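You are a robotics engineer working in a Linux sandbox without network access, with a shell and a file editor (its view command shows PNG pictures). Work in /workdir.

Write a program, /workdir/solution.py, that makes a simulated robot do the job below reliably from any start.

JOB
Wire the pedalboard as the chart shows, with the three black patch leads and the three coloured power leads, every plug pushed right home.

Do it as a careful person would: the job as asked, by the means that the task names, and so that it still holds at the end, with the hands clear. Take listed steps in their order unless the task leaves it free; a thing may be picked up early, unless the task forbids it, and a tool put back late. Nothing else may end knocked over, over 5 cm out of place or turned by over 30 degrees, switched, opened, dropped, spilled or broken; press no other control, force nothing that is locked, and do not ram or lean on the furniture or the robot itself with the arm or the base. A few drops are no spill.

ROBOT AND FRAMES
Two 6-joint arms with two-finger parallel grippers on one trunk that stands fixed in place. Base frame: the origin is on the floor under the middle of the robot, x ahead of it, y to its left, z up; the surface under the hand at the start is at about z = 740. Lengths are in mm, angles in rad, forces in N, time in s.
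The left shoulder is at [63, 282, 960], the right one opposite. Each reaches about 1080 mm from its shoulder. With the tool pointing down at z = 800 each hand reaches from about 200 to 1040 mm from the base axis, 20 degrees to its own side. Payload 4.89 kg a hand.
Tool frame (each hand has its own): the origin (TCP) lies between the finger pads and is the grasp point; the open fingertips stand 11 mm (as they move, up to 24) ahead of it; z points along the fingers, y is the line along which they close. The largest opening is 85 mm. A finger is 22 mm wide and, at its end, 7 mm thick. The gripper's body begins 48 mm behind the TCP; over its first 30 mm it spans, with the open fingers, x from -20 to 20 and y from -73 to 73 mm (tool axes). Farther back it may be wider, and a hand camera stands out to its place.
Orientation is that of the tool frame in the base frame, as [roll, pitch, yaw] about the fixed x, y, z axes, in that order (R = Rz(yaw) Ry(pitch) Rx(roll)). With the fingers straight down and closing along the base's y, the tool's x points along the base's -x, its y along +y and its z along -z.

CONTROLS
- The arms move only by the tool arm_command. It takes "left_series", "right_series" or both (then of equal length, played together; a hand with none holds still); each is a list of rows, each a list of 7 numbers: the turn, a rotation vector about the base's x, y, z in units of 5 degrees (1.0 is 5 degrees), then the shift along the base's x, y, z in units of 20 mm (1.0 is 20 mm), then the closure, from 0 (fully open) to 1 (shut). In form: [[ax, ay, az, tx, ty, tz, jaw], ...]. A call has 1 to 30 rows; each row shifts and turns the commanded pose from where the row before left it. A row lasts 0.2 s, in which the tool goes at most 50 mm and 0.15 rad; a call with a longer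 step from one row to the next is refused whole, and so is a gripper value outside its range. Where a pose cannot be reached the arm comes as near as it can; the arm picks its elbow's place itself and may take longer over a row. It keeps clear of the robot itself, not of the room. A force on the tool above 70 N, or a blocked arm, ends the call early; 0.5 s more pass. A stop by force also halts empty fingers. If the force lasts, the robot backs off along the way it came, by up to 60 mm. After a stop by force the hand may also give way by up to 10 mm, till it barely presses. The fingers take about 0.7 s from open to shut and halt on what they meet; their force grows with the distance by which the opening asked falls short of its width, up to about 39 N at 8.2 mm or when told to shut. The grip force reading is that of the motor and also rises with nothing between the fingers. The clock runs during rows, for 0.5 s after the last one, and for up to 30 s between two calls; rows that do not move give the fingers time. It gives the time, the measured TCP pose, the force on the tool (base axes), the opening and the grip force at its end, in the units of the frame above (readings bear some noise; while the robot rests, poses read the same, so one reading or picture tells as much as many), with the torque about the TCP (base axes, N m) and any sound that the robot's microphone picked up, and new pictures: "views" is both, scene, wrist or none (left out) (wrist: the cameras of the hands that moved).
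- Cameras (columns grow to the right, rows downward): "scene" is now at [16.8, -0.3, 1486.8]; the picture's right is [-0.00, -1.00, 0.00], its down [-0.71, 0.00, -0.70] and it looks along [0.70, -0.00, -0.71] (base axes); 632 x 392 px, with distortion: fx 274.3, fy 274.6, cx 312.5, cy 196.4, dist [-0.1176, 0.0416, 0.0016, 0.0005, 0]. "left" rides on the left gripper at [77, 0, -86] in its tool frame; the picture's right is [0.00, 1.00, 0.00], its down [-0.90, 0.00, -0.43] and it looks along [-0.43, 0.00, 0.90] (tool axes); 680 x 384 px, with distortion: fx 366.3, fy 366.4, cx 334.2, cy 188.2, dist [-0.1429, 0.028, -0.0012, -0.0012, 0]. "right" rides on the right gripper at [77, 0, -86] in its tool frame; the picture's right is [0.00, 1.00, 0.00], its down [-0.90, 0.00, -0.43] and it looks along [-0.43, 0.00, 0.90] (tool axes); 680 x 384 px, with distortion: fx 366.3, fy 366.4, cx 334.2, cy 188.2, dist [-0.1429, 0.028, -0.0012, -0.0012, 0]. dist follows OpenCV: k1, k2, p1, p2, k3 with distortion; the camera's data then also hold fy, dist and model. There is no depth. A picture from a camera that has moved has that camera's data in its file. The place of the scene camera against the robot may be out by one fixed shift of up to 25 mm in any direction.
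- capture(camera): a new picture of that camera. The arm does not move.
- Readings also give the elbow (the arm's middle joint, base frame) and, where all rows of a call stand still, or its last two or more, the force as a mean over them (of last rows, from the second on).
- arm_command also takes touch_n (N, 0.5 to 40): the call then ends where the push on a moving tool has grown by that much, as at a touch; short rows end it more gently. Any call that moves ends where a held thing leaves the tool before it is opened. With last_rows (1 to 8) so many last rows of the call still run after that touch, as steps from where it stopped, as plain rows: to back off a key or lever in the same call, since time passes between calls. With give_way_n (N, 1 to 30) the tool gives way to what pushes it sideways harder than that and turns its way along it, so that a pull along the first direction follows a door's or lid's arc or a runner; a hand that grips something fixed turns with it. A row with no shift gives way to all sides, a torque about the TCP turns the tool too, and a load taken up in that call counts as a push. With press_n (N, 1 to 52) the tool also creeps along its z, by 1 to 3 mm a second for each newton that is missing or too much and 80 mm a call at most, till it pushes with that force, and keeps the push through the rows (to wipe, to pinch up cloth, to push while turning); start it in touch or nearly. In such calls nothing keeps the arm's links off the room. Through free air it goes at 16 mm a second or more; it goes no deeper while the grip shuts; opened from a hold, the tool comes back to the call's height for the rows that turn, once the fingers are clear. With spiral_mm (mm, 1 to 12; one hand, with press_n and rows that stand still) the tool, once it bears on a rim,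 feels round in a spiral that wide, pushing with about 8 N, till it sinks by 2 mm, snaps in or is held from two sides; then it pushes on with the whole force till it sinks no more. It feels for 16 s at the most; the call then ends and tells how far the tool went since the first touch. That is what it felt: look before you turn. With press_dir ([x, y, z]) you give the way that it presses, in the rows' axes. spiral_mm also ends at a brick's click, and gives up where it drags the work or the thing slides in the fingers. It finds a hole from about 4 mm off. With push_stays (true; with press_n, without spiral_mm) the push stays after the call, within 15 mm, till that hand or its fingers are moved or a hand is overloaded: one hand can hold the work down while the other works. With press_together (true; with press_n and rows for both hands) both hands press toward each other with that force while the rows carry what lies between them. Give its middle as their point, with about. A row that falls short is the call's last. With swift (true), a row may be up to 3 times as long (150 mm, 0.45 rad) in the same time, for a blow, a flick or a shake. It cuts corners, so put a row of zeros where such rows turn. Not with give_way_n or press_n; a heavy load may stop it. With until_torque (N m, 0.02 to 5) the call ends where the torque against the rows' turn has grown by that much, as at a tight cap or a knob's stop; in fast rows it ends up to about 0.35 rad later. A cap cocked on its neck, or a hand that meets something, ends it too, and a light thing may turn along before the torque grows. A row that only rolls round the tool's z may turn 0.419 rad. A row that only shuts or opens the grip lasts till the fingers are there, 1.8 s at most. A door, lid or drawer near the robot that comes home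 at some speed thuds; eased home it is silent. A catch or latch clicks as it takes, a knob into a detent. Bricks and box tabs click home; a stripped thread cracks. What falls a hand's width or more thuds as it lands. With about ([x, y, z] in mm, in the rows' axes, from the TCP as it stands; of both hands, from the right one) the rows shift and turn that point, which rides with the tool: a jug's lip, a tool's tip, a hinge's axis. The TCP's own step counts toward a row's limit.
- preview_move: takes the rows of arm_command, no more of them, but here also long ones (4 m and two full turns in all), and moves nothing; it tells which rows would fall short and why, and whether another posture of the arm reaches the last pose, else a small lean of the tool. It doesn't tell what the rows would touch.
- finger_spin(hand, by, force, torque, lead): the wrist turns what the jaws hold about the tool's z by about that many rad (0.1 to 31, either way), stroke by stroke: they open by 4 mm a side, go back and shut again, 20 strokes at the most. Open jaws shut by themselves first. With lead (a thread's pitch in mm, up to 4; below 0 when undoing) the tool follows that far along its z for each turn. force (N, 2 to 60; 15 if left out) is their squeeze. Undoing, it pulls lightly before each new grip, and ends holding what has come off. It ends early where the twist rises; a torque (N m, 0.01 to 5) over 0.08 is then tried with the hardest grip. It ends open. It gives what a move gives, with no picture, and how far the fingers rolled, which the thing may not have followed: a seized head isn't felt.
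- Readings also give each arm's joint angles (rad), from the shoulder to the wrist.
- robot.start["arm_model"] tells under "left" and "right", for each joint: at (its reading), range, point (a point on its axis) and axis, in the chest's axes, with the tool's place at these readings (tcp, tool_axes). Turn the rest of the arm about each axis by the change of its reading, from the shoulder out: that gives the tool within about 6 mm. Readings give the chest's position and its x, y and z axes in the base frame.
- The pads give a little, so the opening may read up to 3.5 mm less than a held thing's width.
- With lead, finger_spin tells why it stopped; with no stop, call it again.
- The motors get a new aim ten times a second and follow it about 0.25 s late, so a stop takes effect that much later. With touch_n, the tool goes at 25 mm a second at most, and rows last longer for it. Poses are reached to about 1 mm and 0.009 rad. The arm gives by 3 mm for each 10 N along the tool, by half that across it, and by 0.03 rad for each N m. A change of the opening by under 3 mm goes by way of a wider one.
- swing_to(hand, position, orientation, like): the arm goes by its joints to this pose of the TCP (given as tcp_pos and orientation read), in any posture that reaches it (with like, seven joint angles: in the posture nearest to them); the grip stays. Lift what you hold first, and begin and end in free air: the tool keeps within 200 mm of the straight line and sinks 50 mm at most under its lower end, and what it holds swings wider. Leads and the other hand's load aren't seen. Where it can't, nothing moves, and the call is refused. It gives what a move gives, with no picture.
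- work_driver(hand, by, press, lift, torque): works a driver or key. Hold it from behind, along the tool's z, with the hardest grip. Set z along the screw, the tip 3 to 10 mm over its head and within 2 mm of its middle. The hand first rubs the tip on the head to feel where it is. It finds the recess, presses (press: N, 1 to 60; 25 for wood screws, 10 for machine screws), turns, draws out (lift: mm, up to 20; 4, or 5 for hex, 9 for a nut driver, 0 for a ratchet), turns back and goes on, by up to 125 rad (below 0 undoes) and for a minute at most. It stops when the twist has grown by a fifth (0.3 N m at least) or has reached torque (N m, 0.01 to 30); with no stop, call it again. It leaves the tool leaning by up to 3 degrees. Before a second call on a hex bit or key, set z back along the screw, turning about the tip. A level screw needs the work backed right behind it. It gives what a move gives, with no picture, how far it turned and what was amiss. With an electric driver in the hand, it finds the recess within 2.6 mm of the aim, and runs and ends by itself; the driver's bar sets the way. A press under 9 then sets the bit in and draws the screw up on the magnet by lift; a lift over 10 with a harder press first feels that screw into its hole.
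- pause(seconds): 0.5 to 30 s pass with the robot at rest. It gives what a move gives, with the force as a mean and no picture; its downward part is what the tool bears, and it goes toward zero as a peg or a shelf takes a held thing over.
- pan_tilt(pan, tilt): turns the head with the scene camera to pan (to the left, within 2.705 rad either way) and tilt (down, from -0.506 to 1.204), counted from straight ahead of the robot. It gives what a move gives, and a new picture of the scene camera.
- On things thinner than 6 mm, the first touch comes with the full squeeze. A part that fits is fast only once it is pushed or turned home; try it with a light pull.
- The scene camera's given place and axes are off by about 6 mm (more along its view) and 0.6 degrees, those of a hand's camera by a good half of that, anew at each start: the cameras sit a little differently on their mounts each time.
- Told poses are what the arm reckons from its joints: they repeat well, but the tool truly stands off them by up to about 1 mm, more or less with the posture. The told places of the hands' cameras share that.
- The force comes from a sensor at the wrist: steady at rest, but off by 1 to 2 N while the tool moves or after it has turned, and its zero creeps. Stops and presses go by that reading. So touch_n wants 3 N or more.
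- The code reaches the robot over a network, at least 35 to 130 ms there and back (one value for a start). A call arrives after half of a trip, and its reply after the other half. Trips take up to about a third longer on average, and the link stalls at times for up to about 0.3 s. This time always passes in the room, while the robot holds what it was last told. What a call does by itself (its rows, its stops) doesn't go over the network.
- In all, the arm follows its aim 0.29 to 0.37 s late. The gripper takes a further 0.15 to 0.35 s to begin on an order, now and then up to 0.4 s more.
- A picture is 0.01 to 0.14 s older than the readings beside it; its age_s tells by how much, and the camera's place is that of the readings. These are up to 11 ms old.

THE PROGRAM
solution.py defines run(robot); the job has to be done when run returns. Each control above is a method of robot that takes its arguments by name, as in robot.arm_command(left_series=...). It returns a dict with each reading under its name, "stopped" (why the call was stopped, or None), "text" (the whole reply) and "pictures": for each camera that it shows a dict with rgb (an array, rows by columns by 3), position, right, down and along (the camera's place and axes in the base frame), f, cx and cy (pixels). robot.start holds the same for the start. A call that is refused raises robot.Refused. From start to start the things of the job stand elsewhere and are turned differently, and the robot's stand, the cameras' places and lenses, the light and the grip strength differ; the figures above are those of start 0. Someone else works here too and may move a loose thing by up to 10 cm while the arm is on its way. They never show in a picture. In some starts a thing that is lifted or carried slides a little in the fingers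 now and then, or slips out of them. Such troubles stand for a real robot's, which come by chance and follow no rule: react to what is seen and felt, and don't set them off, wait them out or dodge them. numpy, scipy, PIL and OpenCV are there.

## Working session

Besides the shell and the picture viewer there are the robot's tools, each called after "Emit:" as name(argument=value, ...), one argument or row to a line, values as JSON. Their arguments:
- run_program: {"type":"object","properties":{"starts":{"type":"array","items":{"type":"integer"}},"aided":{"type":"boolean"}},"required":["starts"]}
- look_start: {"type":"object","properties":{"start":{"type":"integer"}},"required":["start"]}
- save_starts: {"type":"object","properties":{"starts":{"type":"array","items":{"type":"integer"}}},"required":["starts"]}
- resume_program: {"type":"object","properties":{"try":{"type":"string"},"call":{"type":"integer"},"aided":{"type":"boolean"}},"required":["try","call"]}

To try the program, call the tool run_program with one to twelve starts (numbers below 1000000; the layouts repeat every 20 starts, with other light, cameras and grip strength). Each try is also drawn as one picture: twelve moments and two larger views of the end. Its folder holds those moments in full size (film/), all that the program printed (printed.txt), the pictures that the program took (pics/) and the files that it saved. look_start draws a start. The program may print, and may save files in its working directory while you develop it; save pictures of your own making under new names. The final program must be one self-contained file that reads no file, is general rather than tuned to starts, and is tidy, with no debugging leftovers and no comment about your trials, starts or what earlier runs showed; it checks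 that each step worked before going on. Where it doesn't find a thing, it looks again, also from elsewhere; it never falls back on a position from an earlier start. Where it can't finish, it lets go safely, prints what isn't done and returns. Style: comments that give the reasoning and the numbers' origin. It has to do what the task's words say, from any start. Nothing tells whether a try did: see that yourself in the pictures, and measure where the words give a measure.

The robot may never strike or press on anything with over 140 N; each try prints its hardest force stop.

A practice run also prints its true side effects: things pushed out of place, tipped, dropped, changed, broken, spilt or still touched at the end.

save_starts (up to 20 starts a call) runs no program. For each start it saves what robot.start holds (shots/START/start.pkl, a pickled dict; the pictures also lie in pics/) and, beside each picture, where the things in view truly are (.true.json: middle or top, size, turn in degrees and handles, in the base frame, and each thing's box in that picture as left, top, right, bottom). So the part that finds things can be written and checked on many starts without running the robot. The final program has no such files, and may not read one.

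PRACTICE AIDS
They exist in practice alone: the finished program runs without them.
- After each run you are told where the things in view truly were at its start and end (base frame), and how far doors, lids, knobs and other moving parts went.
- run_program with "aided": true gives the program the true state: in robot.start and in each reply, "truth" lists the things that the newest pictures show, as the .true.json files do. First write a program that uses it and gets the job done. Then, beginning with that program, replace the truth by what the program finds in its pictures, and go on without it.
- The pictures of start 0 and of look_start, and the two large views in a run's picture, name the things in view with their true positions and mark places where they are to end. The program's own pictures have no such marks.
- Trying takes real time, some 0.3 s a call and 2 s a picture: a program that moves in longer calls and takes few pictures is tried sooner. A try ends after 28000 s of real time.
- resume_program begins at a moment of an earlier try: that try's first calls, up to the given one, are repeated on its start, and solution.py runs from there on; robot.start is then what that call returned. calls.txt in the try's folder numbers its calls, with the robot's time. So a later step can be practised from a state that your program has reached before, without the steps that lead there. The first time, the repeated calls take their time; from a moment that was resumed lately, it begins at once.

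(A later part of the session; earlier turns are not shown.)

```bash
cd /workdir && sed -n 330,700p src/g_job.py; cat src/z_run.py
```

```text
                yaw = self.board.yaw - np.sign(y) * PIN_FIRST
            way.append(self.above(-70, np.clip(y, -320, 320), yaw=yaw))
        return way

    def clear_spot(self, near, anchor=None, beyond=0.0):
        """A bare place before the board, near that point and within an anchored lead's reach."""
        board, table = self.board, self.table
        spots = box(np.arange(-240, -90, 10), np.arange(-400, 341, 10), [0])
        cost = (np.linalg.norm((spots - board.local(near))[:, :2], axis=1)
                + 4 * np.maximum(0, 55 - table.at(depth_in(table.taken < 0.5), board.world(spots)))
                + 6 * np.maximum(0, spots[:, 0] + 140))
        # After a short pull, a lead only springs back to how it lay.
        pull = np.linalg.norm((spots - board.local(self.hand.position))[:, :2], axis=1)
        cost += 2 * np.maximum(0, 120 - pull)
        if anchor:
            kind = self.plugged[anchor]
            span = np.linalg.norm(spots - [-kind.body - SLEEVE, SOCKET_Y[anchor], 0], axis=1)
            # The bends at both ends use up some 50 mm, and a taut cable would drag the board.
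            cost += 100 * np.maximum(0, span - 0.9 * (kind.cable - beyond) + 30)
        return spots[cost.argmin(), :2]

    def set_down(self, anchor, near=None, beyond=0.0, yaw=None):
        """Lay what is held down on a clear spot, by default the one that is soonest reached."""
        way = self.way_out(anchor is None)
        spot = self.clear_spot(way[-1][:3] if near is None else near, anchor, beyond)
        if yaw is None:         # a lead's first plug is its right one, and each points outward
            yaw = self.board.yaw + (PIN_FIRST if anchor else -PIN_FIRST)
        self.lay_down(*way, self.above(*spot, yaw=yaw))

    def spread(self, kind):
        """Lay the held plug down in the lane, as far along as leaves the lead's other plug be."""
        x, y, _ = self.board.local(self.hand.position)
        y += np.sqrt(max(0, (0.8 * kind.cable) ** 2 - (x - LANE) ** 2))
        spot = self.clear_spot(self.board.world([LANE - 30, np.clip(y, -330, 0), 0]))
        self.lay_down(*self.way_out(False), self.above(*spot, yaw=self.board.yaw + PIN_FIRST))
        self.waiting = self.hand.position

    def lay_down(self, *way):
        """Carry what is held along these poses, or till it meets resistance, and lay it down."""
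        hand = self.hand
        if hand.move(*way, speed=25, touch=TUG):
            self.located = False        # a tug may have moved the board
        height = hand.aim[2] - FINGERTIP - self.table_z
        hand.move(*(shifted(hand.aim, min(0, rest - height) * UP) for rest in (15, 1.5)),
                  speed=[25, 10], touch=4)
        if self.board.local(hand.position)[0] < -70:
            hand.grip(hand.width + 25)  # so wide that a sleeve can't stay wedged between the pads
        self.let_go()

    def let_go(self):
        if self.hand.opening == 0:
            self.hand.grip(max(self.hand.width + 5, 15))
        self.hand.move(self.raised(CLEAR), speed=100)

    def draw_out(self, kind, socket, anchor, plugs, lines):
        """Draw a plug that can't be gripped onto bare table, by its pin or its cable's line."""
        hand = self.hand
        # Where pulling hasn't helped, the plug may lie on a bend of its own cable: turn that out.
        bend = bend_of(lines[0]) if anchor and len(self.tried) > 1 else 0.0

        def pose_at(frame):
            yaw = wrapped(2 * frame.yaw) / 2
            either_way = sorted([yaw, yaw - np.pi * np.sign(yaw)], key=lambda y: abs(y + bend / 2))
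            return self.grip_pose(hand, frame.origin, either_way, (0, 4, 8, 14))

        sites = [(plug.by_pin(), plug) for plug in plugs] + [
            (site, None) for line in lines for site in self.table.cable_sites(line, kind.colour)]
        options = []
        for site, plug in sites:
            pose = pose_at(site.frame)
            if pose is not None:
                # A long pin is the surest hold, then the cable near its plug, then a short pin.
                doubt = PATCH.pin - kind.pin if plug else site.beyond / 2
                options.append((self.crowding(site) + doubt + tilt_of(pose) ** 2 / 2, site, plug))
        if not options:
            raise Setback(f"no part of the {kind.colour} lead is within reach")
        _, site, plug = min(options, key=lambda option: option[0])
        DBG('draw', 'PIN' if plug else 'CABLE', site.beyond, round(self.crowding(site)))
        self.tried.append(site.frame.origin)
        hand.opening = 20.0
        near = self.close_look(pose_at(site.frame))
        site = near.plug_again(plug).by_pin() if plug else near.cable_again(site, kind.colour)
        left, right = near.footing(site)[1]
        hand.opening = left + right
        self.pinch(pose_at(site.frame.moved(0, (left - right) / 2)))
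        handy = self.board.world([LANE, SOCKET_Y[socket] + 60 * kind.side, 0])
        yaw = np.clip(hand.aim[3] + bend * (site.beyond < 30), -2.2, 2.2)
        self.set_down(anchor, handy if anchor else None, site.beyond, yaw)

    # ------------------------------------------------------------ plugging in

    def facing(self, socket, hold, gap):
        """The pose that has the held plug on the socket's axis, its body that far off the face."""
        pose = pose_of(self.board.world([-gap, SOCKET_Y[socket], SOCKET_HEIGHT]), self.board.yaw,
                       -hold[2])
        return shifted(pose, -axes_of(pose) @ on_plug(hold, 0.0))

    def sight_socket(self, view, socket):
        """Make up for a small shift of the board, from the hole as it shows between the fingers."""
        pixel = find_socket(view, self.board, socket, 7, size=5.0, least=0.7)
        if pixel is not None:
            expected = socket_at(self.board, socket)
            shift = view.cast([pixel], expected, UP)[0] - expected
            self.board = Frame(self.board.origin + shift, self.board.yaw)
        DBG('hole', None if pixel is None else shift[:2])
        return pixel is not None

    def push(self, kind, home, past=16.0):
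        """Push the held plug toward the pose home, or so far past. Tells whether it went right in.

        A plug snaps some 1.7 mm short of its stop, and the board slides from about 20 N on; the
        arm gives by 1 mm for each 2.7 N, so steps of 1.6 mm reach the one and spare the other.
        """
        hand, inward = self.hand, heading(self.board.yaw)

        def lacking():
            return (home[:3] - hand.position) @ inward

        depth = -lacking()
        hand.move(shifted(home, depth * inward), speed=40)
        rest, force, since_snap = hand.force, 0.0, 0
        for stop in [5 - kind.pin, *np.arange(1.0, past, 1.6)]:
            if stop < depth:
                continue
            before = lacking()
            most = 8 if stop < -15 else 2 * kind.drag + 3       # a long pin starts in freely
            blocked = hand.move(shifted(home, stop * inward), speed=12,
                                touch=max(4, most - force) if stop - depth > 2 else None)
            force, depth = (rest - hand.force) @ inward, stop
            since_snap += since_snap > 0 or "snap" in hand.heard
            stands = before - lacking() < 0.5
            DBG('push', round(stop, 1), round(lacking(), 1), round(force, 1), blocked, hand.heard)
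            if since_snap and not blocked and (stands or since_snap > 3):
                return True
            if blocked or force > most:
                return since_snap > 0 or lacking() < 2
        return since_snap > 0

    def release(self, kind, socket):
        """Let go of a plug that is in, and look whether it stays."""
        hand = self.hand
        hand.move(hand.measured_pose(hand.aim[3]), speed=40)    # else the bent arm springs forward
        hand.grip(2 * kind.radius + 5)                          # any wider meets the next plugs
        gap = measure_gap(hand.look(self.raised(CLEAR), speed=100), self.board, socket, kind)
        DBG('gap', gap)
        TRUE('plug', socket_at(self.board, socket), 22)
        if gap is None:
            self.plugged.pop(socket, None)
            raise Setback("the plug didn't stay in its socket")
        self.plugged[socket] = kind

    def plug_in(self, kind, socket, anchor, hold):
        hand, off = self.hand, kind.pin + STANDOFF
        trailing = anchor is None and self.waiting is None
        way = self.way_out(trailing)
        if trailing:            # outside the loops, so that the other plug ends on bare table
            way.append(self.above(LANE, SOCKET_Y[socket]))
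        way += [shifted(self.facing(socket, hold, off + back), (CARRY - SOCKET_HEIGHT + 6) * UP)
                for back in (30, 5)]
        if hand.move(*way, self.facing(socket, hold, off), speed=25, touch=TUG):
            self.located = False
            raise Setback("something holds the plug back from its socket")
        view = hand.look(hand.aim)
        # The pads fix the plug sideways; its height is what a slide in them leaves in doubt.
        for higher in (0, 2, -2, 4):
            TRUE('plug', hand.position, 28)
            hold = measure_hold(hand, view, kind, hold, False)
            if hand.width < kind.radius or not self.fit_to_push(kind, hold):
                hand.move(shifted(hand.aim, -25 * heading(self.board.yaw)), speed=60)
                raise Setback("the plug has slipped in the fingers")
            sighted = self.sight_socket(view, socket)
            if self.push(kind, shifted(self.facing(socket, hold, 0), higher * UP)):
                self.release(kind, socket)
                return
            view = hand.look(shifted(self.facing(socket, hold, off), higher * UP), speed=30)
            if not sighted:
                break
        self.located = False
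        raise Setback("the plug doesn't go in")

    def advance(self, kind, socket, anchor, places, attempt):
        """One step toward a filled socket: find a plug and put it in, or else bring it to hand."""
        plugs = self.seek(kind, anchor, places, attempt)
        if not plugs and not anchor:
            raise Setback(f"no loose {kind.colour} plug is in sight")
        if not plugs:           # it is hidden, but its cable leads to it
            line = self.table.trace(self.outlet(anchor), self.board.yaw + np.pi, kind.colour,
                                    kind.cable)
            self.draw_out(kind, socket, anchor, [], [line[::-1]])
            return
        # A long lead's trailing plug would be dragged under the loops or caught in its own cable.
        # So its left plug first goes to wait in the lane, and then the right one goes in.
        spread = (kind is not PATCH and anchor is None and self.waiting is None
                  and attempt < ATTEMPTS - 4)
        if spread:
            plugs = [min(plugs, key=self.winding)]
        over_socket = self.above(-kind.grip, SOCKET_Y[socket], CLEAR)
        for hand in sorted([self.hand, self.idle()], key=lambda h: not h.reaches(over_socket)):
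            plug = self.choose(hand, plugs)
            if plug is not None:
                self.use(hand)
                hold = self.pick(plug)
                if spread:
                    self.spread(kind)
                elif not hand.reaches(over_socket):             # it is passed to the other hand
                    self.set_down(anchor, self.board.world([LANE - 20, 0, 0]),
                                  yaw=self.board.yaw - hand.outward * PIN_FIRST)
                elif hold is None:
                    self.set_down(anchor)
                else:
                    self.plug_in(kind, socket, anchor, hold)
                return
        self.draw_out(kind, socket, anchor, plugs, [self.line_of(plug) for plug in plugs])

    def connect(self, kind, socket, other):
        """Fill a socket, with the lead that is in the other one, or else with a loose lead."""
        if socket in self.plugged:
            return True
        DBG('=====', socket)
        anchor = other if other in self.plugged else None
        places = [330 * kind.side, 0, -330 * kind.side]
        if anchor:
            near = np.clip(SOCKET_Y[anchor] + kind.side * kind.cable / 2, -200, 200)
            places = [near, SOCKET_Y[anchor], 330 * kind.side]
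        last, self.tried, self.waiting = [], [], None
        for attempt in range(ATTEMPTS // 2 if anchor else ATTEMPTS):
            try:
                self.advance(kind, socket, anchor, last + places, attempt)
            except (Setback, self.robot.Refused) as setback:
                print(f"{socket}: {setback}")
                self.recover(anchor)
            if socket in self.plugged:
                return True
            if self.board and self.hand.position[2] < self.table_z + 2 * CLEAR:
                last = [self.board.local(self.hand.position)[1]]    # where the lead was left
        return False

    def recover(self, anchor):
        """Lay down the plug that the hand holds, if any, and lift the hand clear."""
        with suppress(Setback, self.robot.Refused):
            if self.hand.opening == 0 and self.hand.width > 7:
                self.set_down(anchor)
        with suppress(Setback, self.robot.Refused):
            self.let_go()

    # ------------------------------------------------------------ checking and mending

    def inspect(self):
        """Look along the row of plugs. Gives those that stand out, and forgets those gone."""
        self.use(self.hand)
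        gaps = {}
        for middle in (80, -120):
            view = self.overlook(self.board.world([0, middle, SOCKET_HEIGHT]), 260)
            for name, kind in self.plugged.items():
                if abs(SOCKET_Y[name] - middle) < 100:
                    gaps[name] = measure_gap(view, self.board, name, kind)
        DBG('gaps', {n: g and round(g, 1) for n, g in gaps.items()})
        gaps = {name: gap for name, gap in gaps.items() if gap is not None}
        self.plugged = {name: self.plugged[name] for name in gaps}
        if len(gaps) > 4:       # a board that has slid a little shifts them all along one line
            ys, values = np.array([[SOCKET_Y[name], gap] for name, gap in gaps.items()]).T
            line = least_squares(lambda x: values - x[0] - x[1] * ys / 200, [0, 0], loss="soft_l1",
                                 f_scale=0.2)
            gaps = dict(zip(gaps, line.fun))
        return {name: gap for name, gap in gaps.items() if gap > 1.0}

    def regrip(self, socket, gap):
        """Grip a plug that stands that far out of its socket. Gives its hold."""
        kind = self.plugged[socket]
        hold = np.array([kind.grip, FINGERTIP - kind.radius, 0.0])
        over = self.above(-gap - kind.grip, SOCKET_Y[socket], CLEAR)
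        self.use(self.hand if self.hand.reaches(over) else self.idle())
        hand = self.hand
        hand.opening = 2 * kind.radius + 5
        hand.move(shifted(over, 30 * UP))
        hand.look(shifted(over, (CARRY - CLEAR) * UP))
        if hand.move(self.facing(socket, hold, gap), speed=10, touch=4):
            raise Setback("the fingers don't get round the plug")
        hand.grip(0.0)
        if hand.width < 1.5 * kind.radius:
            raise Setback("the fingers find no plug in the socket")
        return hold

    def push_again(self, socket, gap):
        """Push a plug that seems to stand out; 6 mm past home is 16 N, more than any needs."""
        kind, hold = self.plugged[socket], self.regrip(socket, gap)
        self.push(kind, self.facing(socket, hold, 0), past=6.0)
        self.release(kind, socket)

    def unplug(self, socket):
        """Pull a plug out and draw its lead from under the loops, so that it can be laid anew."""
        DBG('=====', 'unplug')
        kind, hold = self.plugged[socket], self.regrip(socket, 0.0)
        hand, self.located = self.hand, False       # the pull may move the board
        hand.move(self.facing(socket, hold, kind.pin + 25), speed=12)
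        if hand.width < 1.5 * kind.radius:
            raise Setback("the plug doesn't come out")
        del self.plugged[socket]
        hand.move(self.raised(), self.above(LANE - 50, SOCKET_Y[socket]), speed=25, touch=TUG)
        self.set_down(None, self.board.world([LANE - 50, 200 * kind.side, 0]))

    def mend(self, step, socket, *arguments):
        """Do a step on a plug that is in its socket. Tells whether it worked; lets go if not."""
        try:
            step(socket, *arguments)
            return True
        except (Setback, self.robot.Refused) as setback:
            print(f"{socket}: {setback}")
            self.let_go()
            return False

    def lay(self, kind, pair):
        """Fill both sockets of a lead. Where a plug can't be had, the lead is begun anew."""
        for anew in (False, True, True):
            for socket in pair:
                if anew and socket in self.plugged:
                    self.mend(self.unplug, socket)
            if self.connect(kind, *pair) and self.connect(kind, *pair[::-1]):
                return True
        return False

    def wire(self):
        """Do the job, check it and mend what the check shows. Gives the sockets not done."""
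        for _ in range(3):
            stuck = None
            for kind, *pair in WIRING:
                # A half-plugged lead's loose plug must not pass for another lead's.
                if kind is not stuck and not self.lay(kind, pair):
                    stuck = kind
            DBG('=====', 'inspect')
            proud = self.inspect()
            if proud:   # a cable that lies across a plug can mislead the eye, but not the hand
                home = [name for name in proud if self.mend(self.push_again, name, proud[name])]
                proud = self.inspect().keys() - home
            undone = [name for _, *pair in WIRING for name in pair
                      if name in proud or name not in self.plugged]
            if not undone:
                break
        return undone


def run(robot):
    job = Wiring(robot)
    JOB(job)
    try:
        undone = job.wire()
    except (Setback, robot.Refused) as setback:
        print(f"Can't go on: {setback}")
        undone = [name for _, *pair in WIRING for name in pair if name not in job.plugged]
        undone.append("the last check")
    with suppress(Setback, robot.Refused):
        job.let_go()
        job.park()
    print("Not done: " + ", ".join(undone) if undone else "All twelve plugs are home.")
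```

```bash
cd /workdir && cat src/e_hand.py src/f_plug.py; cat dev/mk.sh dev/final.sh
```

```text
# ---------------------------------------------------------------- the hands

FULL_OPENING = 85.0
FINGERTIP = 24.0                # ahead of the TCP, with the fingers nearly shut
CAMERA_AT, CAMERA_ALONG = np.array([77.0, 0.0, -86.0]), np.array([-0.43, 0.0, 0.903])
ROW_TIME, MOST_ROWS, ROW_TURN, ROW_STEP = 0.2, 30, 0.13, 0.1
JOINT_PLAY = np.repeat([0.6, 0.005], 3)         # how nearly a commanded pose is reached


class Hand:
    """One arm with its gripper and camera."""

    def __init__(self, robot, side):
        self.robot, self.side = robot, side
        self.outward = 1 if side == "left" else -1
        self.mount, self.calibrated = np.zeros(6), False
        model = robot.start["arm_model"][side]
        joints, across = np.array(model["point"]), np.array(model["axis"][1])
        self.shoulder = joints[0] + robot.start["chest position"]
        self.arm_length = sum(np.linalg.norm(np.cross(joints[k + 1] - joints[k], across))
                              for k in (2, 3))
        to_tool = model["tcp"] - joints[5]
        self.wrist_links = (np.linalg.norm(joints[5] - joints[4]),
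                            np.linalg.norm(np.cross(to_tool, model["axis"][6])),
                            abs(to_tool @ model["axis"][6]))
        self.most_roll = model["range"][6][1] - 0.06
        self.read(robot.start)
        self.opening = self.width
        self.aim = self.measured_pose(0.0)

    def read(self, reply):
        def own(name):
            return np.array(reply[f"{self.side}_{name}"])

        self.position, self.force, self.width = own("tcp_pos"), own("wrist_force"), own("width")
        self.axes = Rotation.from_euler("xyz", own("orientation")).as_matrix()
        self.heard = str(reply.get("heard", ""))
        self.picture = (reply.get("pictures") or {}).get(self.side)

    def measured_pose(self, near_yaw):
        fingers = self.axes[:, 2]
        pose = pose_of(self.position, 0.0, np.arccos(min(1.0, -fingers[2])),
                       np.arctan2(fingers[1], fingers[0]))
        level = turn([*pose[4:], 0.0]).T @ self.axes
        pose[3] = near_yaw + wrapped(np.arctan2(-level[1, 0], -level[0, 0]) - near_yaw)
        return pose

    def wrist(self, pose):
        """Where the forearm ends for this pose, and the heading of the arm's upright plane."""
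        aside, ahead, down = self.wrist_links
        fingers = axes_of(pose)[:, 2]
        last = pose[:3] - down * fingers
        out = (last - self.shoulder)[:2]
        skew = np.arcsin(min(1.0, aside / np.linalg.norm(out)))
        azimuth = np.arctan2(out[1], out[0]) + self.outward * skew
        across = heading(azimuth + np.pi / 2)
        link = np.cross(fingers, across)
        return last - ahead * link / np.linalg.norm(link) + self.outward * aside * across, azimuth

    def reaches(self, pose):
        wrist, azimuth = self.wrist(pose)
        return (np.linalg.norm(wrist - self.shoulder) < self.arm_length - 20
                and abs(pose[3] - azimuth) < self.most_roll)

    def play(self, poses, **options):
        """One call, a row for each pose. Gives the reason if it was stopped."""
        # The robot rounds each row's shift. Whole steps keep that from adding up over a long way.
        poses, rows = np.array(poses), []
        poses[:, :3] = self.aim[:3] + ROW_STEP * np.round((poses - self.aim)[:, :3] / ROW_STEP)
        for before, after in zip([self.aim, *poses], poses):
            rotation = Rotation.from_matrix(axes_of(after) @ axes_of(before).T).as_rotvec()
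            closure = np.clip(1 - self.opening / FULL_OPENING, 0, 1)
            row = np.r_[rotation / (5 * DEG), (after - before)[:3] / 20, closure]
            rows.append(row.round(6).tolist())
        reply = self.robot.arm_command(**{f"{self.side}_series": rows}, **options)
        self.read(reply)
        # Rows count from the commanded pose. A stop or a row that falls short leaves that where
        # the tool is.
        short = np.linalg.norm(self.position - poses[-1][:3]) > 15
        if reply["stopped"] or short or "out of reach" in reply["text"]:
            nearest = min([self.aim, *poses], key=lambda pose: np.linalg.norm(
                np.r_[pose[:3] - self.position, 100 * (axes_of(pose) - self.axes).ravel()]))
            self.aim = self.measured_pose(nearest[3])
        else:
            self.aim = poses[-1]
        return reply["stopped"]

    def move(self, *targets, speed=200.0, touch=None, look=False):
        """Go through these poses in straight lines, at one speed (mm/s) or one for each line.

        With touch (N) it ends where the push has grown by that much, and tells whether it did.
        """
        poses = [self.aim]
        for target, pace in zip(targets, np.broadcast_to(speed, len(targets))):
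            step = target - poses[-1]
            count = max(np.linalg.norm(step[:3]) / (pace * ROW_TIME),
                        np.linalg.norm(step[3:]) / ROW_TURN, 1)
            poses.extend(np.linspace(poses[-1], target, int(np.ceil(count)) + 1)[1:])
        poses = poses[1:] + poses[-1:] * look       # the arm lags: a still row before a picture
        options = {"touch_n": float(touch)} if touch else {}
        while poses:
            count = min(len(poses), MOST_ROWS)
            # A turn of the wrist shifts the force reading by up to 7 N a rad, like a touch.
            while touch and count > 1 and np.linalg.norm((poses[count - 1] - self.aim)[3:]) > 0.4:
                count -= 1
            if look and count == len(poses):
                options["views"] = "wrist"
            stopped, poses = self.play(poses[:count], **options), poses[count:]
            if stopped and touch and "force" in stopped:
                return True
            if stopped:
                raise Setback(stopped)
        return False

    def look(self, *targets, speed=200.0):
        """Go through these poses in free air and give the hand camera's view from the last."""
        self.move(*targets, speed=speed, look=True)
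        # What the tool lacks now, beyond the joints' play, is an error in the reckoned aim.
        lack = self.measured_pose(self.aim[3]) - self.aim
        self.aim = self.aim + lack - np.clip(lack, -JOINT_PLAY, JOINT_PLAY)
        return self.view()

    def grip(self, opening, **options):
        self.opening = opening
        self.play([self.aim], **options)

    def view(self):
        if self.picture is None:
            self.picture = self.robot.capture(camera=self.side)["pictures"][self.side]
        SAVE(self)
        fingers = [part @ self.axes.T + self.position for part in finger_boxes(self.width)]
        return View(self.picture, self.mount, fingers)


def finger_boxes(width):
    """Boxes in the tool frame round each finger and its links, with 2 mm to spare."""
    tip = FINGERTIP - 13 * (width / FULL_OPENING) ** 2       # the tips draw back as they open
    inner = width / 2 - 2
    parts = [box([-13, 13], [inner, inner + 13], [tip - 30, tip + 2]),
             box([-16, 16], [inner, inner + 30], [tip - 60, tip - 27]),
             box([-21, 21], [inner, inner + 50], [tip - 70, tip - 40])]
    return parts + [part * [1, -1, 1] for part in parts]


def viewing_pose(target, distance, yaw, lean):
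    """The tool pose that has target in the middle of the hand camera's picture."""
    pose = pose_of(target, yaw, lean)
    return shifted(pose, -axes_of(pose) @ (CAMERA_AT + distance * CAMERA_ALONG))


# ---------------------------------------------------------------- a plug seen from behind

PROFILE_STEP = 0.1
SLEEVE_SHARE = 0.72     # the sleeve's radius where it meets the body, as a part of the body's


def profile(view, points, across):
    """The logarithm of the colour along a line of points, averaged over a width of 2 mm."""
    band = points[:, None] + np.linspace(-1, 1, 9)[:, None] * across
    return np.log(view.sample(view.rgb, band).mean(1) + 10)


def rise(values):
    """How much the values grow from the 1.2 mm before each point to the 1.2 mm after it."""
    count = round(1.2 / PROFILE_STEP)
    kernel = np.r_[np.ones(count), 0, -np.ones(count)] / count
    return np.convolve(np.pad(values, count, "edge"), kernel, "valid")


def rear_edge(colours, kind):
    """How strongly the black sleeve gives way to the body at each point: 0.7 or more if so."""
    brightest, dullest = colours.max(1), colours.min(1)
    return rise(brightest if kind is PATCH else 2 * brightest - dullest)


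def front_mark(colours, kind):
    """A mark near the plug's tip: its place along and over the axis, and its strength by point.

    That is the dark ring on a patch plug's pin, or the end of a power plug's coloured body.
    """
    if kind is not PATCH:
        return (-0.5, kind.radius), rise(colours.min(1))
    grey = ndimage.gaussian_filter1d(colours.mean(1), 2)
    return (21.6, 3.2), ndimage.grey_closing(grey, round(3 / PROFILE_STEP)) - grey


def on_plug(hold, along, over=0.0):
    """In the tool frame, the point that lies so far along and over a held plug's axis.

    hold is [how far the body's front is ahead of the TCP, how far the axis is below the TCP, how
    much the pin points up].
    """
    ahead, below, pitch = hold
    forward = np.array([-np.cos(pitch), 0, -np.sin(pitch)])
    upward = np.array([np.sin(pitch), 0, -np.cos(pitch)])
    return np.multiply.outer(ahead + along, forward) + over * upward + [0, 0, below]


def measure_hold(hand, view, kind, guess, on_table):
    """How the plug sits in the fingers (see on_plug), from two marks on it; None if none is there.

    One view of two marks leaves one of the three numbers open. While the plug is on the table,
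    the lower end of its body settles that; later the hold that is nearest to guess is taken.
    """
    def world(points):
        return points @ hand.axes.T + hand.position

    rear = (-kind.body, SLEEVE_SHARE * kind.radius)
    along = np.arange(-kind.body - 10, kind.pin + 22, PROFILE_STEP)
    points = world(on_plug(guess, along, rear[1]))
    colours = profile(view, points, hand.axes[:, 1])
    edges = rear_edge(colours, kind) * (along < -kind.body + 10)
    DBG('edge', edges.max().round(2))
    if edges.max() < 0.45:
        return None
    marks = [(rear, points[edges.argmax()])]
    front, strengths = front_mark(colours, kind)
    expected = along[edges.argmax()] + front[0] - rear[0] + front[1] - rear[1]
    # The ring is unmistakable and shows a tilt; the body's end is less so, among the sockets.
    strengths *= abs(along - expected) < (18 if kind is PATCH else 6 if on_table else 3.4)
    if strengths.max() > 0.25:
        marks.append((front, points[strengths.argmax()]))
    elif kind is PATCH:
        return None

    def misses(hold):
        rows = [view.project(world(on_plug(hold, *mark)))[1] - view.project(seen)[1]
                for mark, seen in marks]
        if not on_table:
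            return np.r_[rows, 0.3 * (hold - guess) / [1, 1, 3 * DEG]]
        lowest = on_plug(hold, np.array([-kind.body, 0]))[:, 2].max()
        return np.r_[rows, lowest - guess[1], hold[2] / (15 * DEG)]

    hold = least_squares(misses, guess, x_scale=[1, 1, DEG]).x
    DBG('hold', hold[:2], round(hold[2] / DEG, 1), strengths.max().round(2))
    return hold


def measure_gap(view, board, name, kind):
    """How far the body of the plug in a socket stands off the face, or None if there is none."""
    along = np.arange(-kind.body - kind.pin - 2, -kind.body + 6, PROFILE_STEP)
    height, across = SOCKET_HEIGHT + SLEEVE_SHARE * kind.radius, heading(board.yaw + np.pi / 2)
    line = board.world(box(along, [SOCKET_Y[name]], [height]))
    edges = max((rear_edge(profile(view, line + aside * across, across), kind) - 0.05 * abs(aside)
                 for aside in (0, -2, 2, -4, 4)), key=np.max)
    DBG2('gap', name, edges.max().round(2), round(-kind.body - along[edges.argmax()], 1))
    return -kind.body - along[edges.argmax()] if edges.max() > 0.4 else None
#!/bin/bash
# mk.sh [main file]: debug build
cd /workdir; cat src/[a-y]_*.py ${1:-src/z_run.py} dev/debug.py > solution.py; python3 -m py_compile solution.py; date
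#!/bin/bash
# clean build -> $1 (default solution.py)
cd /workdir; out=${1:-solution.py}
cat src/[a-z]_*.py | grep -vE '^\s*(DBG|DBG2|TRUE|SAVE|JOB)\(' > $out; python3 -m py_compile $out
awk 'length>100{print FNR": "length": "$0}' $out; grep -nE 'DBG|TRUE\(|SAVE|JOB\(' $out; wc -l $out
```

```bash
cd /workdir && cat src/c_board.py src/d_table.py; cp -r src src_v7; dev/mk.sh
```

```text
# ---------------------------------------------------------------- finding the board

def pedal_points():
    """Points on one pedal's top and face, and points just outside its outline."""
    across = np.linspace(3 - PEDAL_HALF_WIDTH, PEDAL_HALF_WIDTH - 3, 11)
    along = np.linspace(3, PEDAL_DEPTH - 3, 12)
    beside = [-PEDAL_HALF_WIDTH - 20, PEDAL_HALF_WIDTH + 20]
    on = [grid(along, across, [PEDAL_TOP]), grid([0], across, [PEDAL_FOOT + 4, PEDAL_FOOT + 10])]
    off = [grid([0], across, [PEDAL_FOOT - 6, PEDAL_FOOT - 14]), grid(along, beside, [PEDAL_TOP]),
           grid([PEDAL_DEPTH + 8], across, [PEDAL_TOP])]
    return [np.vstack([part.reshape(-1, 3) for part in parts]) for parts in (on, off)]


def find_board(view):
    """The board's frame from its three coloured pedals, as good as the camera's place, or None."""
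    maps = colour_maps(balanced(view.rgb))
    blobs = {}
    for colour, sure in maps.items():
        mask = cv2.morphologyEx((sure > 0.5).astype(np.uint8), cv2.MORPH_CLOSE, np.ones((3, 3)))
        mask = cv2.morphologyEx(mask, cv2.MORPH_OPEN, np.ones((4, 4)))     # drops the leads
        _, _, stats, middles = cv2.connectedComponentsWithStats(mask)
        largest = 1 + np.argsort(-stats[1:, cv2.CC_STAT_AREA])[:5]
        if not len(largest):
            return None
        blobs[colour] = view.cast(middles[largest], (TABLE_Z + PEDAL_TOP) * UP, UP)
    maps = {colour: blurred(sure, 1.0) for colour, sure in maps.items()}
    on, off = pedal_points()

    def fit(board):
        shares = []
        for colour, y in PEDAL_Y.items():
            seen = view.sample(maps[colour], board.moved(0, y).world(np.vstack([on, off]))[None])[0]
            shares.append(seen[:len(on)].mean() - seen[len(on):].mean())
        return np.mean(shares) + min(shares)

    found = []
    for orange in blobs["orange"]:
        for green in blobs["green"]:
            row = orange - green
            if abs(np.linalg.norm(row) - (PEDAL_Y["orange"] - PEDAL_Y["green"])) < 50:
                middle = Frame((orange + green) / 2 - PEDAL_TOP * UP, np.arctan2(-row[0], row[1]))
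                guess = middle.moved(-PEDAL_DEPTH / 3, -PEDAL_Y["blue"])
                change, score = climb(lambda x: fit(guess.moved(*x)), [15, 10, 4 * DEG])
                found.append((score, guess.moved(*change)))
    # The chart shows the same three colours, but stands behind the board.
    good = [board for score, board in found if score > max(0.8, 0.85 * max(s for s, _ in found))]
    DBG('board', [(round(s, 2), b.origin.round()) for s, b in found if s>.5])
    return min(good, key=lambda board: board.origin[0], default=None)


FACE_STEP = 0.25        # mm a cell, where a socket face is looked at square on
# How far the board (x, y, yaw) may be from its first guess, and a hand camera from its told place.
BOARD_SPREAD = np.array([10, 10, 1 * DEG])
MOUNT_SPREAD = np.array([4, 4, 7, 0.4 * DEG, 0.4 * DEG, 0.4 * DEG])


def socket_pattern(name, size):
    """The brightness round a socket's hole, out to this radius, and a mask of that disc."""
    side = np.arange(-size, size + 0.01, FACE_STEP)
    radius = np.hypot(side[None], side[:, None])
    if name.endswith("9V"):
        bright = (radius > 3) & (radius < 4)        # a bright rim in a black nut
    else:
        bright = radius > (3.1 if name.startswith("POWER") else 3.5)
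    return blurred(bright, 0.45 / FACE_STEP), (radius < size).astype(np.float32)


def find_socket(view, board, name, within, size=6.0, least=0.8):
    """The pixel of the middle of a socket's hole, or None.

    The nut covers a radius of 6 mm; a free socket in plain view matches at 0.85 to 0.99.
    """
    side = np.arange(-size - within, size + within + 0.01, FACE_STEP)
    points = board.world(grid([0.0], SOCKET_Y[name] + side, SOCKET_HEIGHT + side)[0])
    pattern, mask = socket_pattern(name, size)
    face = view.sample(view.rgb.mean(2), points)
    scores = cv2.matchTemplate(face, pattern, cv2.TM_CCOEFF_NORMED, mask=mask)
    best, cell = peak(np.where(abs(scores) <= 1, scores, 0))
    dy, dz = cell * FACE_STEP - within
    pixel = view.project(board.world([0.0, SOCKET_Y[name] + dy, SOCKET_HEIGHT + dz]))
    whole = (pixel > 8).all() and (pixel < np.array(view.rgb.shape[1::-1]) - 9).all()
    DBG2('match', name, round(best, 2), pixel, round(dy, 1), round(dz, 1))
    return pixel if best > least and whole else None


def fit_sockets(pictures, names, board, mount, free_mount):
    """Fit the board's frame, and the camera's mount if free_mount, to these sockets in pictures.

    Gives (board, mount), or None unless each picture bears that out.
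    """
    for within in (12, 3):          # under half the sockets' pitch, then only the near matches
        sightings = [(index, name, find_socket(View(picture, mount), board, name, within))
                     for index, picture in enumerate(pictures) for name in names]
        sightings = [sighting for sighting in sightings if sighting[2] is not None]

        def changed(x):
            return board.moved(*x[:3]), mount + x[3:] if free_mount else mount

        def misses(x):
            frame, camera = changed(x)
            views = [View(picture, camera) for picture in pictures]
            doubts = np.r_[x[:3] / BOARD_SPREAD, camera / MOUNT_SPREAD]
            return np.concatenate([views[index].project(socket_at(frame, name)) - pixel
                                   for index, name, pixel in sightings] + [0.3 * doubts])

        result = least_squares(misses, np.zeros(9 if free_mount else 3), loss="soft_l1",
                               f_scale=0.5, x_scale="jac")
        board, mount = changed(result.x)
    agree = np.linalg.norm(result.fun[:2 * len(sightings)].reshape(-1, 2), axis=1) < 2.5
    votes = np.bincount([index for index, _, _ in sightings], np.where(agree, 1, -1), len(pictures))
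    DBG('sockets', votes, agree.mean().round(2), result.fun.std().round(2), board.origin.round(2), round(board.yaw / DEG, 2), mount[:3].round(2), (mount[3:] / DEG).round(2))
    return (board, mount) if (votes >= (2 if free_mount else 1)).all() else None


# ---------------------------------------------------------------- finding the leads

MAP_HEIGHT = 5.0        # maps are drawn at about the height of a lying plug's axis
TRACE_STEP = 4.0
STRETCH = box(np.arange(-10, 10.1), [0], [0])       # as much of a cable as the fingers hold


@dataclass
class Site:
    """A place to grip a lead. Its frame is under the fingers' middle, with x along the lead."""
    frame: Frame
    distances: tuple            # from the lead's axis to each open finger, the best one first
    beyond: float = 0.0         # the length of cable between it and the nearer plug


@dataclass
class Plug:
    """A plug on the table. Its frame is at the body's front end, with x along the pin."""
    kind: Kind
    frame: Frame
    score: float

    def tail(self):
        return self.frame.world([-self.kind.body - SLEEVE, 0.0, 0.0])

    def by_body(self):
        return Site(self.frame.moved(-self.kind.grip, 0), (self.kind.radius + 3.25,))

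    def by_pin(self):
        return Site(self.frame.moved(14 + self.kind.pin / 10, 0), (6.0, 4.5))


def bend_of(line):
    """The angle by which a line turns from its start to its second half, loops counted."""
    steps = np.diff(line, axis=0)
    yaws = np.unwrap(np.arctan2(steps[:, 1], steps[:, 0]))
    return yaws[len(yaws) // 2:].mean() - yaws[0]


def plug_parts(kind):
    """Points on and beside a plug's parts; of the body, those that a cable wouldn't cover."""
    def area(start, end, inner, outer, sides=(1, -1)):
        return box(np.arange(start + 0.5, end), np.kron(sides, np.arange(inner + 0.5, outer)), [0])

    rear, radius = -kind.body, kind.radius
    return {"body": area(rear, 0, 2, radius), "sleeve": area(rear - SLEEVE + 1, rear, 0, 2),
            "left": area(rear, 0, radius, radius + 3, [1]),
            "right": area(rear, 0, radius, radius + 3, [-1]),
            "ends": np.vstack([area(0, 3, 3.5, radius), area(rear - 3, rear, 0, radius)]),
            "pin": area(2, kind.pin - 1, 0, 2), "beside pin": area(2, kind.pin - 1, 4, 6)}


class TableMap:
    """What lies on the table within an area, at 1 mm a cell, from views of one hand camera.

    Each cell's colour is taken as a ratio to the bare table round it, so that neither the light
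    nor the camera's colour cast matters.
    """

    def __init__(self, views, corners, table_z, hiding):
        self.origin = np.r_[np.floor(corners.min(0)[:2]), table_z + MAP_HEIGHT]
        far = corners.max(0)
        self.points = grid(np.arange(self.origin[0], far[0]), np.arange(self.origin[1], far[1]),
                           self.origin[2:])[:, :, 0]
        total, weights = np.zeros(self.points.shape), np.zeros(self.points.shape[:2])
        pale, eyes = np.zeros(weights.shape, bool), np.zeros(total.shape)
        for view in views:
            shown = view.sample(view.unhidden(hiding), self.points) > 0.999
            if shown[::4, ::4].any():
                rgb = view.sample(view.rgb, self.points) + 1
                nearness = 100 / np.linalg.norm(self.points - view.position, axis=2)
                weight = nearness ** 12 * ramp(depth_in(shown), 0, 20) ** 3
                total += weight[..., None] * rgb / self.ground(rgb, shown)
                eyes += weight[..., None] * view.position
                weights += weight
                red = blurred(rgb[..., 0], 2)       # the table's own sheen stays under 1.3
                pale |= shown & (red > 1.35 * np.median(red[shown]))
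        self.seen, self.card = weights > 0, self.cards(pale)
        eyes[self.seen] /= weights[self.seen, None]
        eyes[~self.seen] = views[-1].position
        self.sight = self.points - eyes
        self.ratio = np.ones(self.points.shape, np.float32)
        self.ratio[self.seen] = total[self.seen] / weights[self.seen, None]
        self.ratio = blurred(self.ratio, 0.6)
        # Blur smears colour wide; half of the strongest chroma nearby marks the true outline.
        chroma = np.ptp(self.ratio, axis=2) / np.sqrt(self.ratio.max(2))
        self.cables = {}
        for colour, sure in colour_maps(self.ratio, 0.13).items():
            strongest = ndimage.maximum_filter(blurred(sure * chroma, 0.8), 11)
            self.cables[colour] = ramp(sure * chroma / np.maximum(strongest, 0.2), 0.2, 0.8)
        self.brightness = self.ratio.mean(2)
        coloured = np.max(list(self.cables.values()), axis=0)
        self.cables["black"] = ramp(self.ratio.max(2), 0.72, 0.45)
        self.metal = ramp(self.ratio.min(2), 0.9, 1.25) * (1 - coloured)
        bright = ramp(self.brightness, 1.15, 1.35)
        self.taken = np.max([coloured, self.cables["black"], bright, ~self.seen], axis=0)

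    @staticmethod
    def ground(rgb, shown):
        """The median colour over 76 mm, which is the table's wherever only leads lie."""
        small, known = np.minimum(rgb[::4, ::4], 255).astype(np.uint8), shown[::4, ::4]
        spread = blurred(small * known[..., None], 10) / (blurred(known, 10)[..., None] + 1e-9)
        small[~known] = spread[~known]
        return cv2.resize(blurred(cv2.medianBlur(small, 19), 1), shown.shape[::-1]) + 0.5

    @staticmethod
    def cards(pale):
        """The cells of pale things too large to be plugs, with what is printed on them."""
        labels, _ = ndimage.label(ndimage.binary_opening(pale, iterations=2))
        large = (np.bincount(labels.ravel()) > 2000)[labels] & (labels > 0)
        return depth_in(depth_in(~large) < 50) > 38

    def at(self, layer, points):
        cells = np.moveaxis(points[..., :2] - self.origin[:2], -1, 0)
        return ndimage.map_coordinates(layer, cells, output=float, order=1)

    def slant(self, point):
        """How far the line of sight to a point runs sideways for each mm that it falls."""
        sight = np.array([self.at(self.sight[..., k], point[None])[0] for k in range(3)])
        return sight * [1, 1, 0] / -sight[2] if sight[2] < -100 else np.zeros(3)

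    def shown(self, point):
        """Where the map shows a point that is above the table."""
        height = point[2] - self.origin[2]
        return point + height * (self.slant(point) - UP)

    def footing(self, site):
        """The area (mm2) of other things under the fingers, and each one's best distance there."""
        sole = box(np.arange(-12, 12.1), np.arange(-0.5, 8), [0])   # 22 by 7 mm and a margin
        soles = sole + np.outer(site.distances, [0, 1, 0])[:, None]
        areas = np.array([ramp(self.at(self.taken, site.frame.world(soles * [1, side, 1])),
                               0.5, 0.95).sum(1) for side in (1, -1)])
        best = (areas + np.arange(len(soles))).argmin(1)
        return areas[[0, 1], best].sum(), np.take(site.distances, best)

    def wall(self, board):
        """Points along the foot of a wall to the left of the board; none where there is none.

        It shows as the one shadow line that runs straight through the whole map.
        """
        shade = blurred(self.brightness, 2)
        best, foot = 0.1, np.zeros((0, 3))
        for yaw in np.arange(-24, 24.1, 0.75) * DEG:
            lines = board.moved(0, 0, yaw).world(
                grid(np.arange(-400, 500, 10), np.arange(380, 850, 2), [0])[:, :, 0])
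            inside = lines - 25 * heading(board.yaw + yaw + np.pi / 2)
            darker = np.clip(self.at(shade, inside) - self.at(shade, lines), 0, 0.3)
            darker *= self.at(self.seen.astype(float), lines) > 0.99
            strength = np.sort(darker, axis=0)[-35]     # what holds over 350 mm: no lead does
            if strength.max() > best:
                best, foot = strength.max(), lines[:, strength.argmax()]
        return foot

    def plugs(self, kind):
        """The plugs of this kind that lie on the table, surest first."""
        body = self.metal if kind is PATCH else self.cables[kind.colour]
        parts = plug_parts(kind)

        def signs(places):
            """How plainly body, sleeve and pin show at each of these places (x, y, yaw)."""
            x, y, yaw = np.transpose(places)[..., None]

            def mean(layer, part):
                points = x + 1j * y + np.exp(1j * yaw) * (parts[part] @ [1, 1j, 0])
                return self.at(layer, np.stack([points.real, points.imag], -1)).mean(-1)

            # The barer side counts for more, since another plug may lie against this one.
            barer, other = np.sort([mean(body, "left"), mean(body, "right")], axis=0)
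            around = 0.6 * barer + 0.18 * other + 0.22 * mean(body, "ends")
            pin = mean(self.brightness, "pin") - mean(self.brightness, "beside pin")
            return np.stack([mean(body, "body") - around, mean(self.cables["black"], "sleeve"),
                             np.tanh(2 * pin)], -1)

        def score(places):
            return signs(places) @ [1.0, 0.15, 0.15]

        # A cable fades in the narrow blur, and a broad patch of colour stays in the wide one.
        thick = blurred(body, kind.radius / 2) - 0.6 * blurred(body, 3 * kind.radius)
        spots = (thick > 0.45) & (thick == ndimage.maximum_filter(thick, 9)) & ~self.card
        spots = self.points[spots][np.argsort(-thick[spots])][:40] * [1, 1, 0]
        # Two bodies that touch make one spot, so a plug is looked for to either side of it.
        ways = [box(np.arange(4, kind.body, 4), side * kind.radius * np.arange(0, 2, 0.5),
                    np.arange(-180, 180, 10) * DEG) for side in (1, -1)]
        ways = [Rotation.from_rotvec(way * UP).apply(way) for way in ways]
        found = []
        for guesses in (spot + way for spot in spots for way in ways):
            scores = score(guesses)
            if scores.max() < 0.45:
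                continue
            guess = guesses[scores.argmax()]
            change, best = climb(lambda change: score(guess + change), [1.5, 1.5, 5 * DEG])
            place = guess + change
            frame = Frame(np.r_[place[:2], self.origin[2]], place[2])
            DBG2(kind.colour, frame.origin, round(frame.yaw / DEG), signs(place).round(2).tolist())
            if (signs(place) > [0.33, 0.45, 0.45]).all():   # a plain plug has 0.7 to 0.9 of each
                # Seen aslant, the body's ends show where its top, not its axis, has them.
                back = 0.8 * kind.radius * self.slant(frame.origin) @ heading(frame.yaw)
                found.append(Plug(kind, frame.moved(-back, 0), best))
        plugs = []
        for plug in sorted(found, key=lambda plug: -plug.score):
            middle = plug.frame.world([-kind.body / 2, 0, 0])
            offsets = [other.frame.local(middle) + [kind.body / 2, 0, 0] for other in plugs]
            if all(abs(x) > 0.8 * kind.body or abs(y) > 1.3 * kind.radius for x, y, _ in offsets):
                plugs.append(plug)
        return plugs

    def trace(self, start, yaw, colour, length):
        """The smooth line of that length that best follows a cable from start on (beam search).

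        Bends cost, so the line goes straight through crossings and short hidden stretches.
        """
        layer = blurred(self.cables[colour], 1.2)
        bends = np.array([-0.5, -0.32, -0.18, -0.07, 0.0, 0.07, 0.18, 0.32, 0.5])
        lines, yaws, scores = start[None, None], np.array([yaw]), np.zeros(1)
        for _ in range(round(length / TRACE_STEP)):
            parent = np.repeat(np.arange(len(yaws)), len(bends))
            bend = np.tile(bends, len(yaws))
            yaws = yaws[parent] + bend
            ends = lines[parent, -1] + TRACE_STEP * np.c_[np.cos(yaws), np.sin(yaws), 0 * yaws]
            scores = scores[parent] + self.at(layer, ends) - 3 * bend ** 2
            if lines.shape[1] > 3:          # no stretch of cable counts twice
                gaps = np.linalg.norm(lines[parent, :-3] - ends[:, None], axis=2)
                scores -= 0.7 * (gaps.min(1) < 3)
            order = np.argsort(-scores)
            states = np.c_[ends[:, :2] / 1.5, yaws / 0.15].round()[order]
            keep = order[np.sort(np.unique(states, axis=0, return_index=True)[1])[:300]]
            lines = np.concatenate([lines[parent[keep]], ends[keep, None]], axis=1)
            yaws, scores = yaws[keep], scores[keep]
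        return lines[0]

    def cable_sites(self, line, colour):
        """The straight, uncrossed and plainly seen stretches in the first half of a line."""
        for index in range(3, len(line) // 2):
            frame = Frame(line[index], np.arctan2(*(line[index + 2] - line[index - 2])[1::-1]))
            if (self.at(self.cables[colour], frame.world(STRETCH)).mean() > 0.6
                    and np.linalg.norm(line[index + 10:] - line[index], axis=1).min() > 8):
                yield Site(frame, (7.0, 5.5, 4.0, 3.0), index * TRACE_STEP)

    def cable_again(self, site, colour):
        """A site on a cable, taken from another map, as this one shows it."""
        layer, frame = blurred(self.cables[colour], 2), site.frame
        change, score = climb(lambda x: self.at(layer, frame.moved(0, *x).world(STRETCH)).mean(),
                              [2, 8 * DEG])
        DBG('cable', site.beyond, frame.origin, change, round(score, 2))
        if score < 0.35 or abs(change[0]) > 10:
            raise Setback("the cable isn't where it was seen")
        return Site(frame.moved(0, *change), site.distances, site.beyond)

    def plug_again(self, plug):
        """A plug from another map as this one shows it."""
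        for seen in self.plugs(plug.kind):
            x, y, _ = plug.frame.local(seen.frame.origin)
            if abs(x) < 12 and abs(y) < 7 and np.cos(seen.frame.yaw - plug.frame.yaw) > 0.94:
                DBG('pick', seen.frame.origin, np.array([x, y]), round(seen.frame.yaw / DEG), round(seen.score, 2))
                TRUE('plug', seen.frame.origin)
                return seen
        raise Setback("the plug isn't where it was seen")
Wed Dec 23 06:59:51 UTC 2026
```

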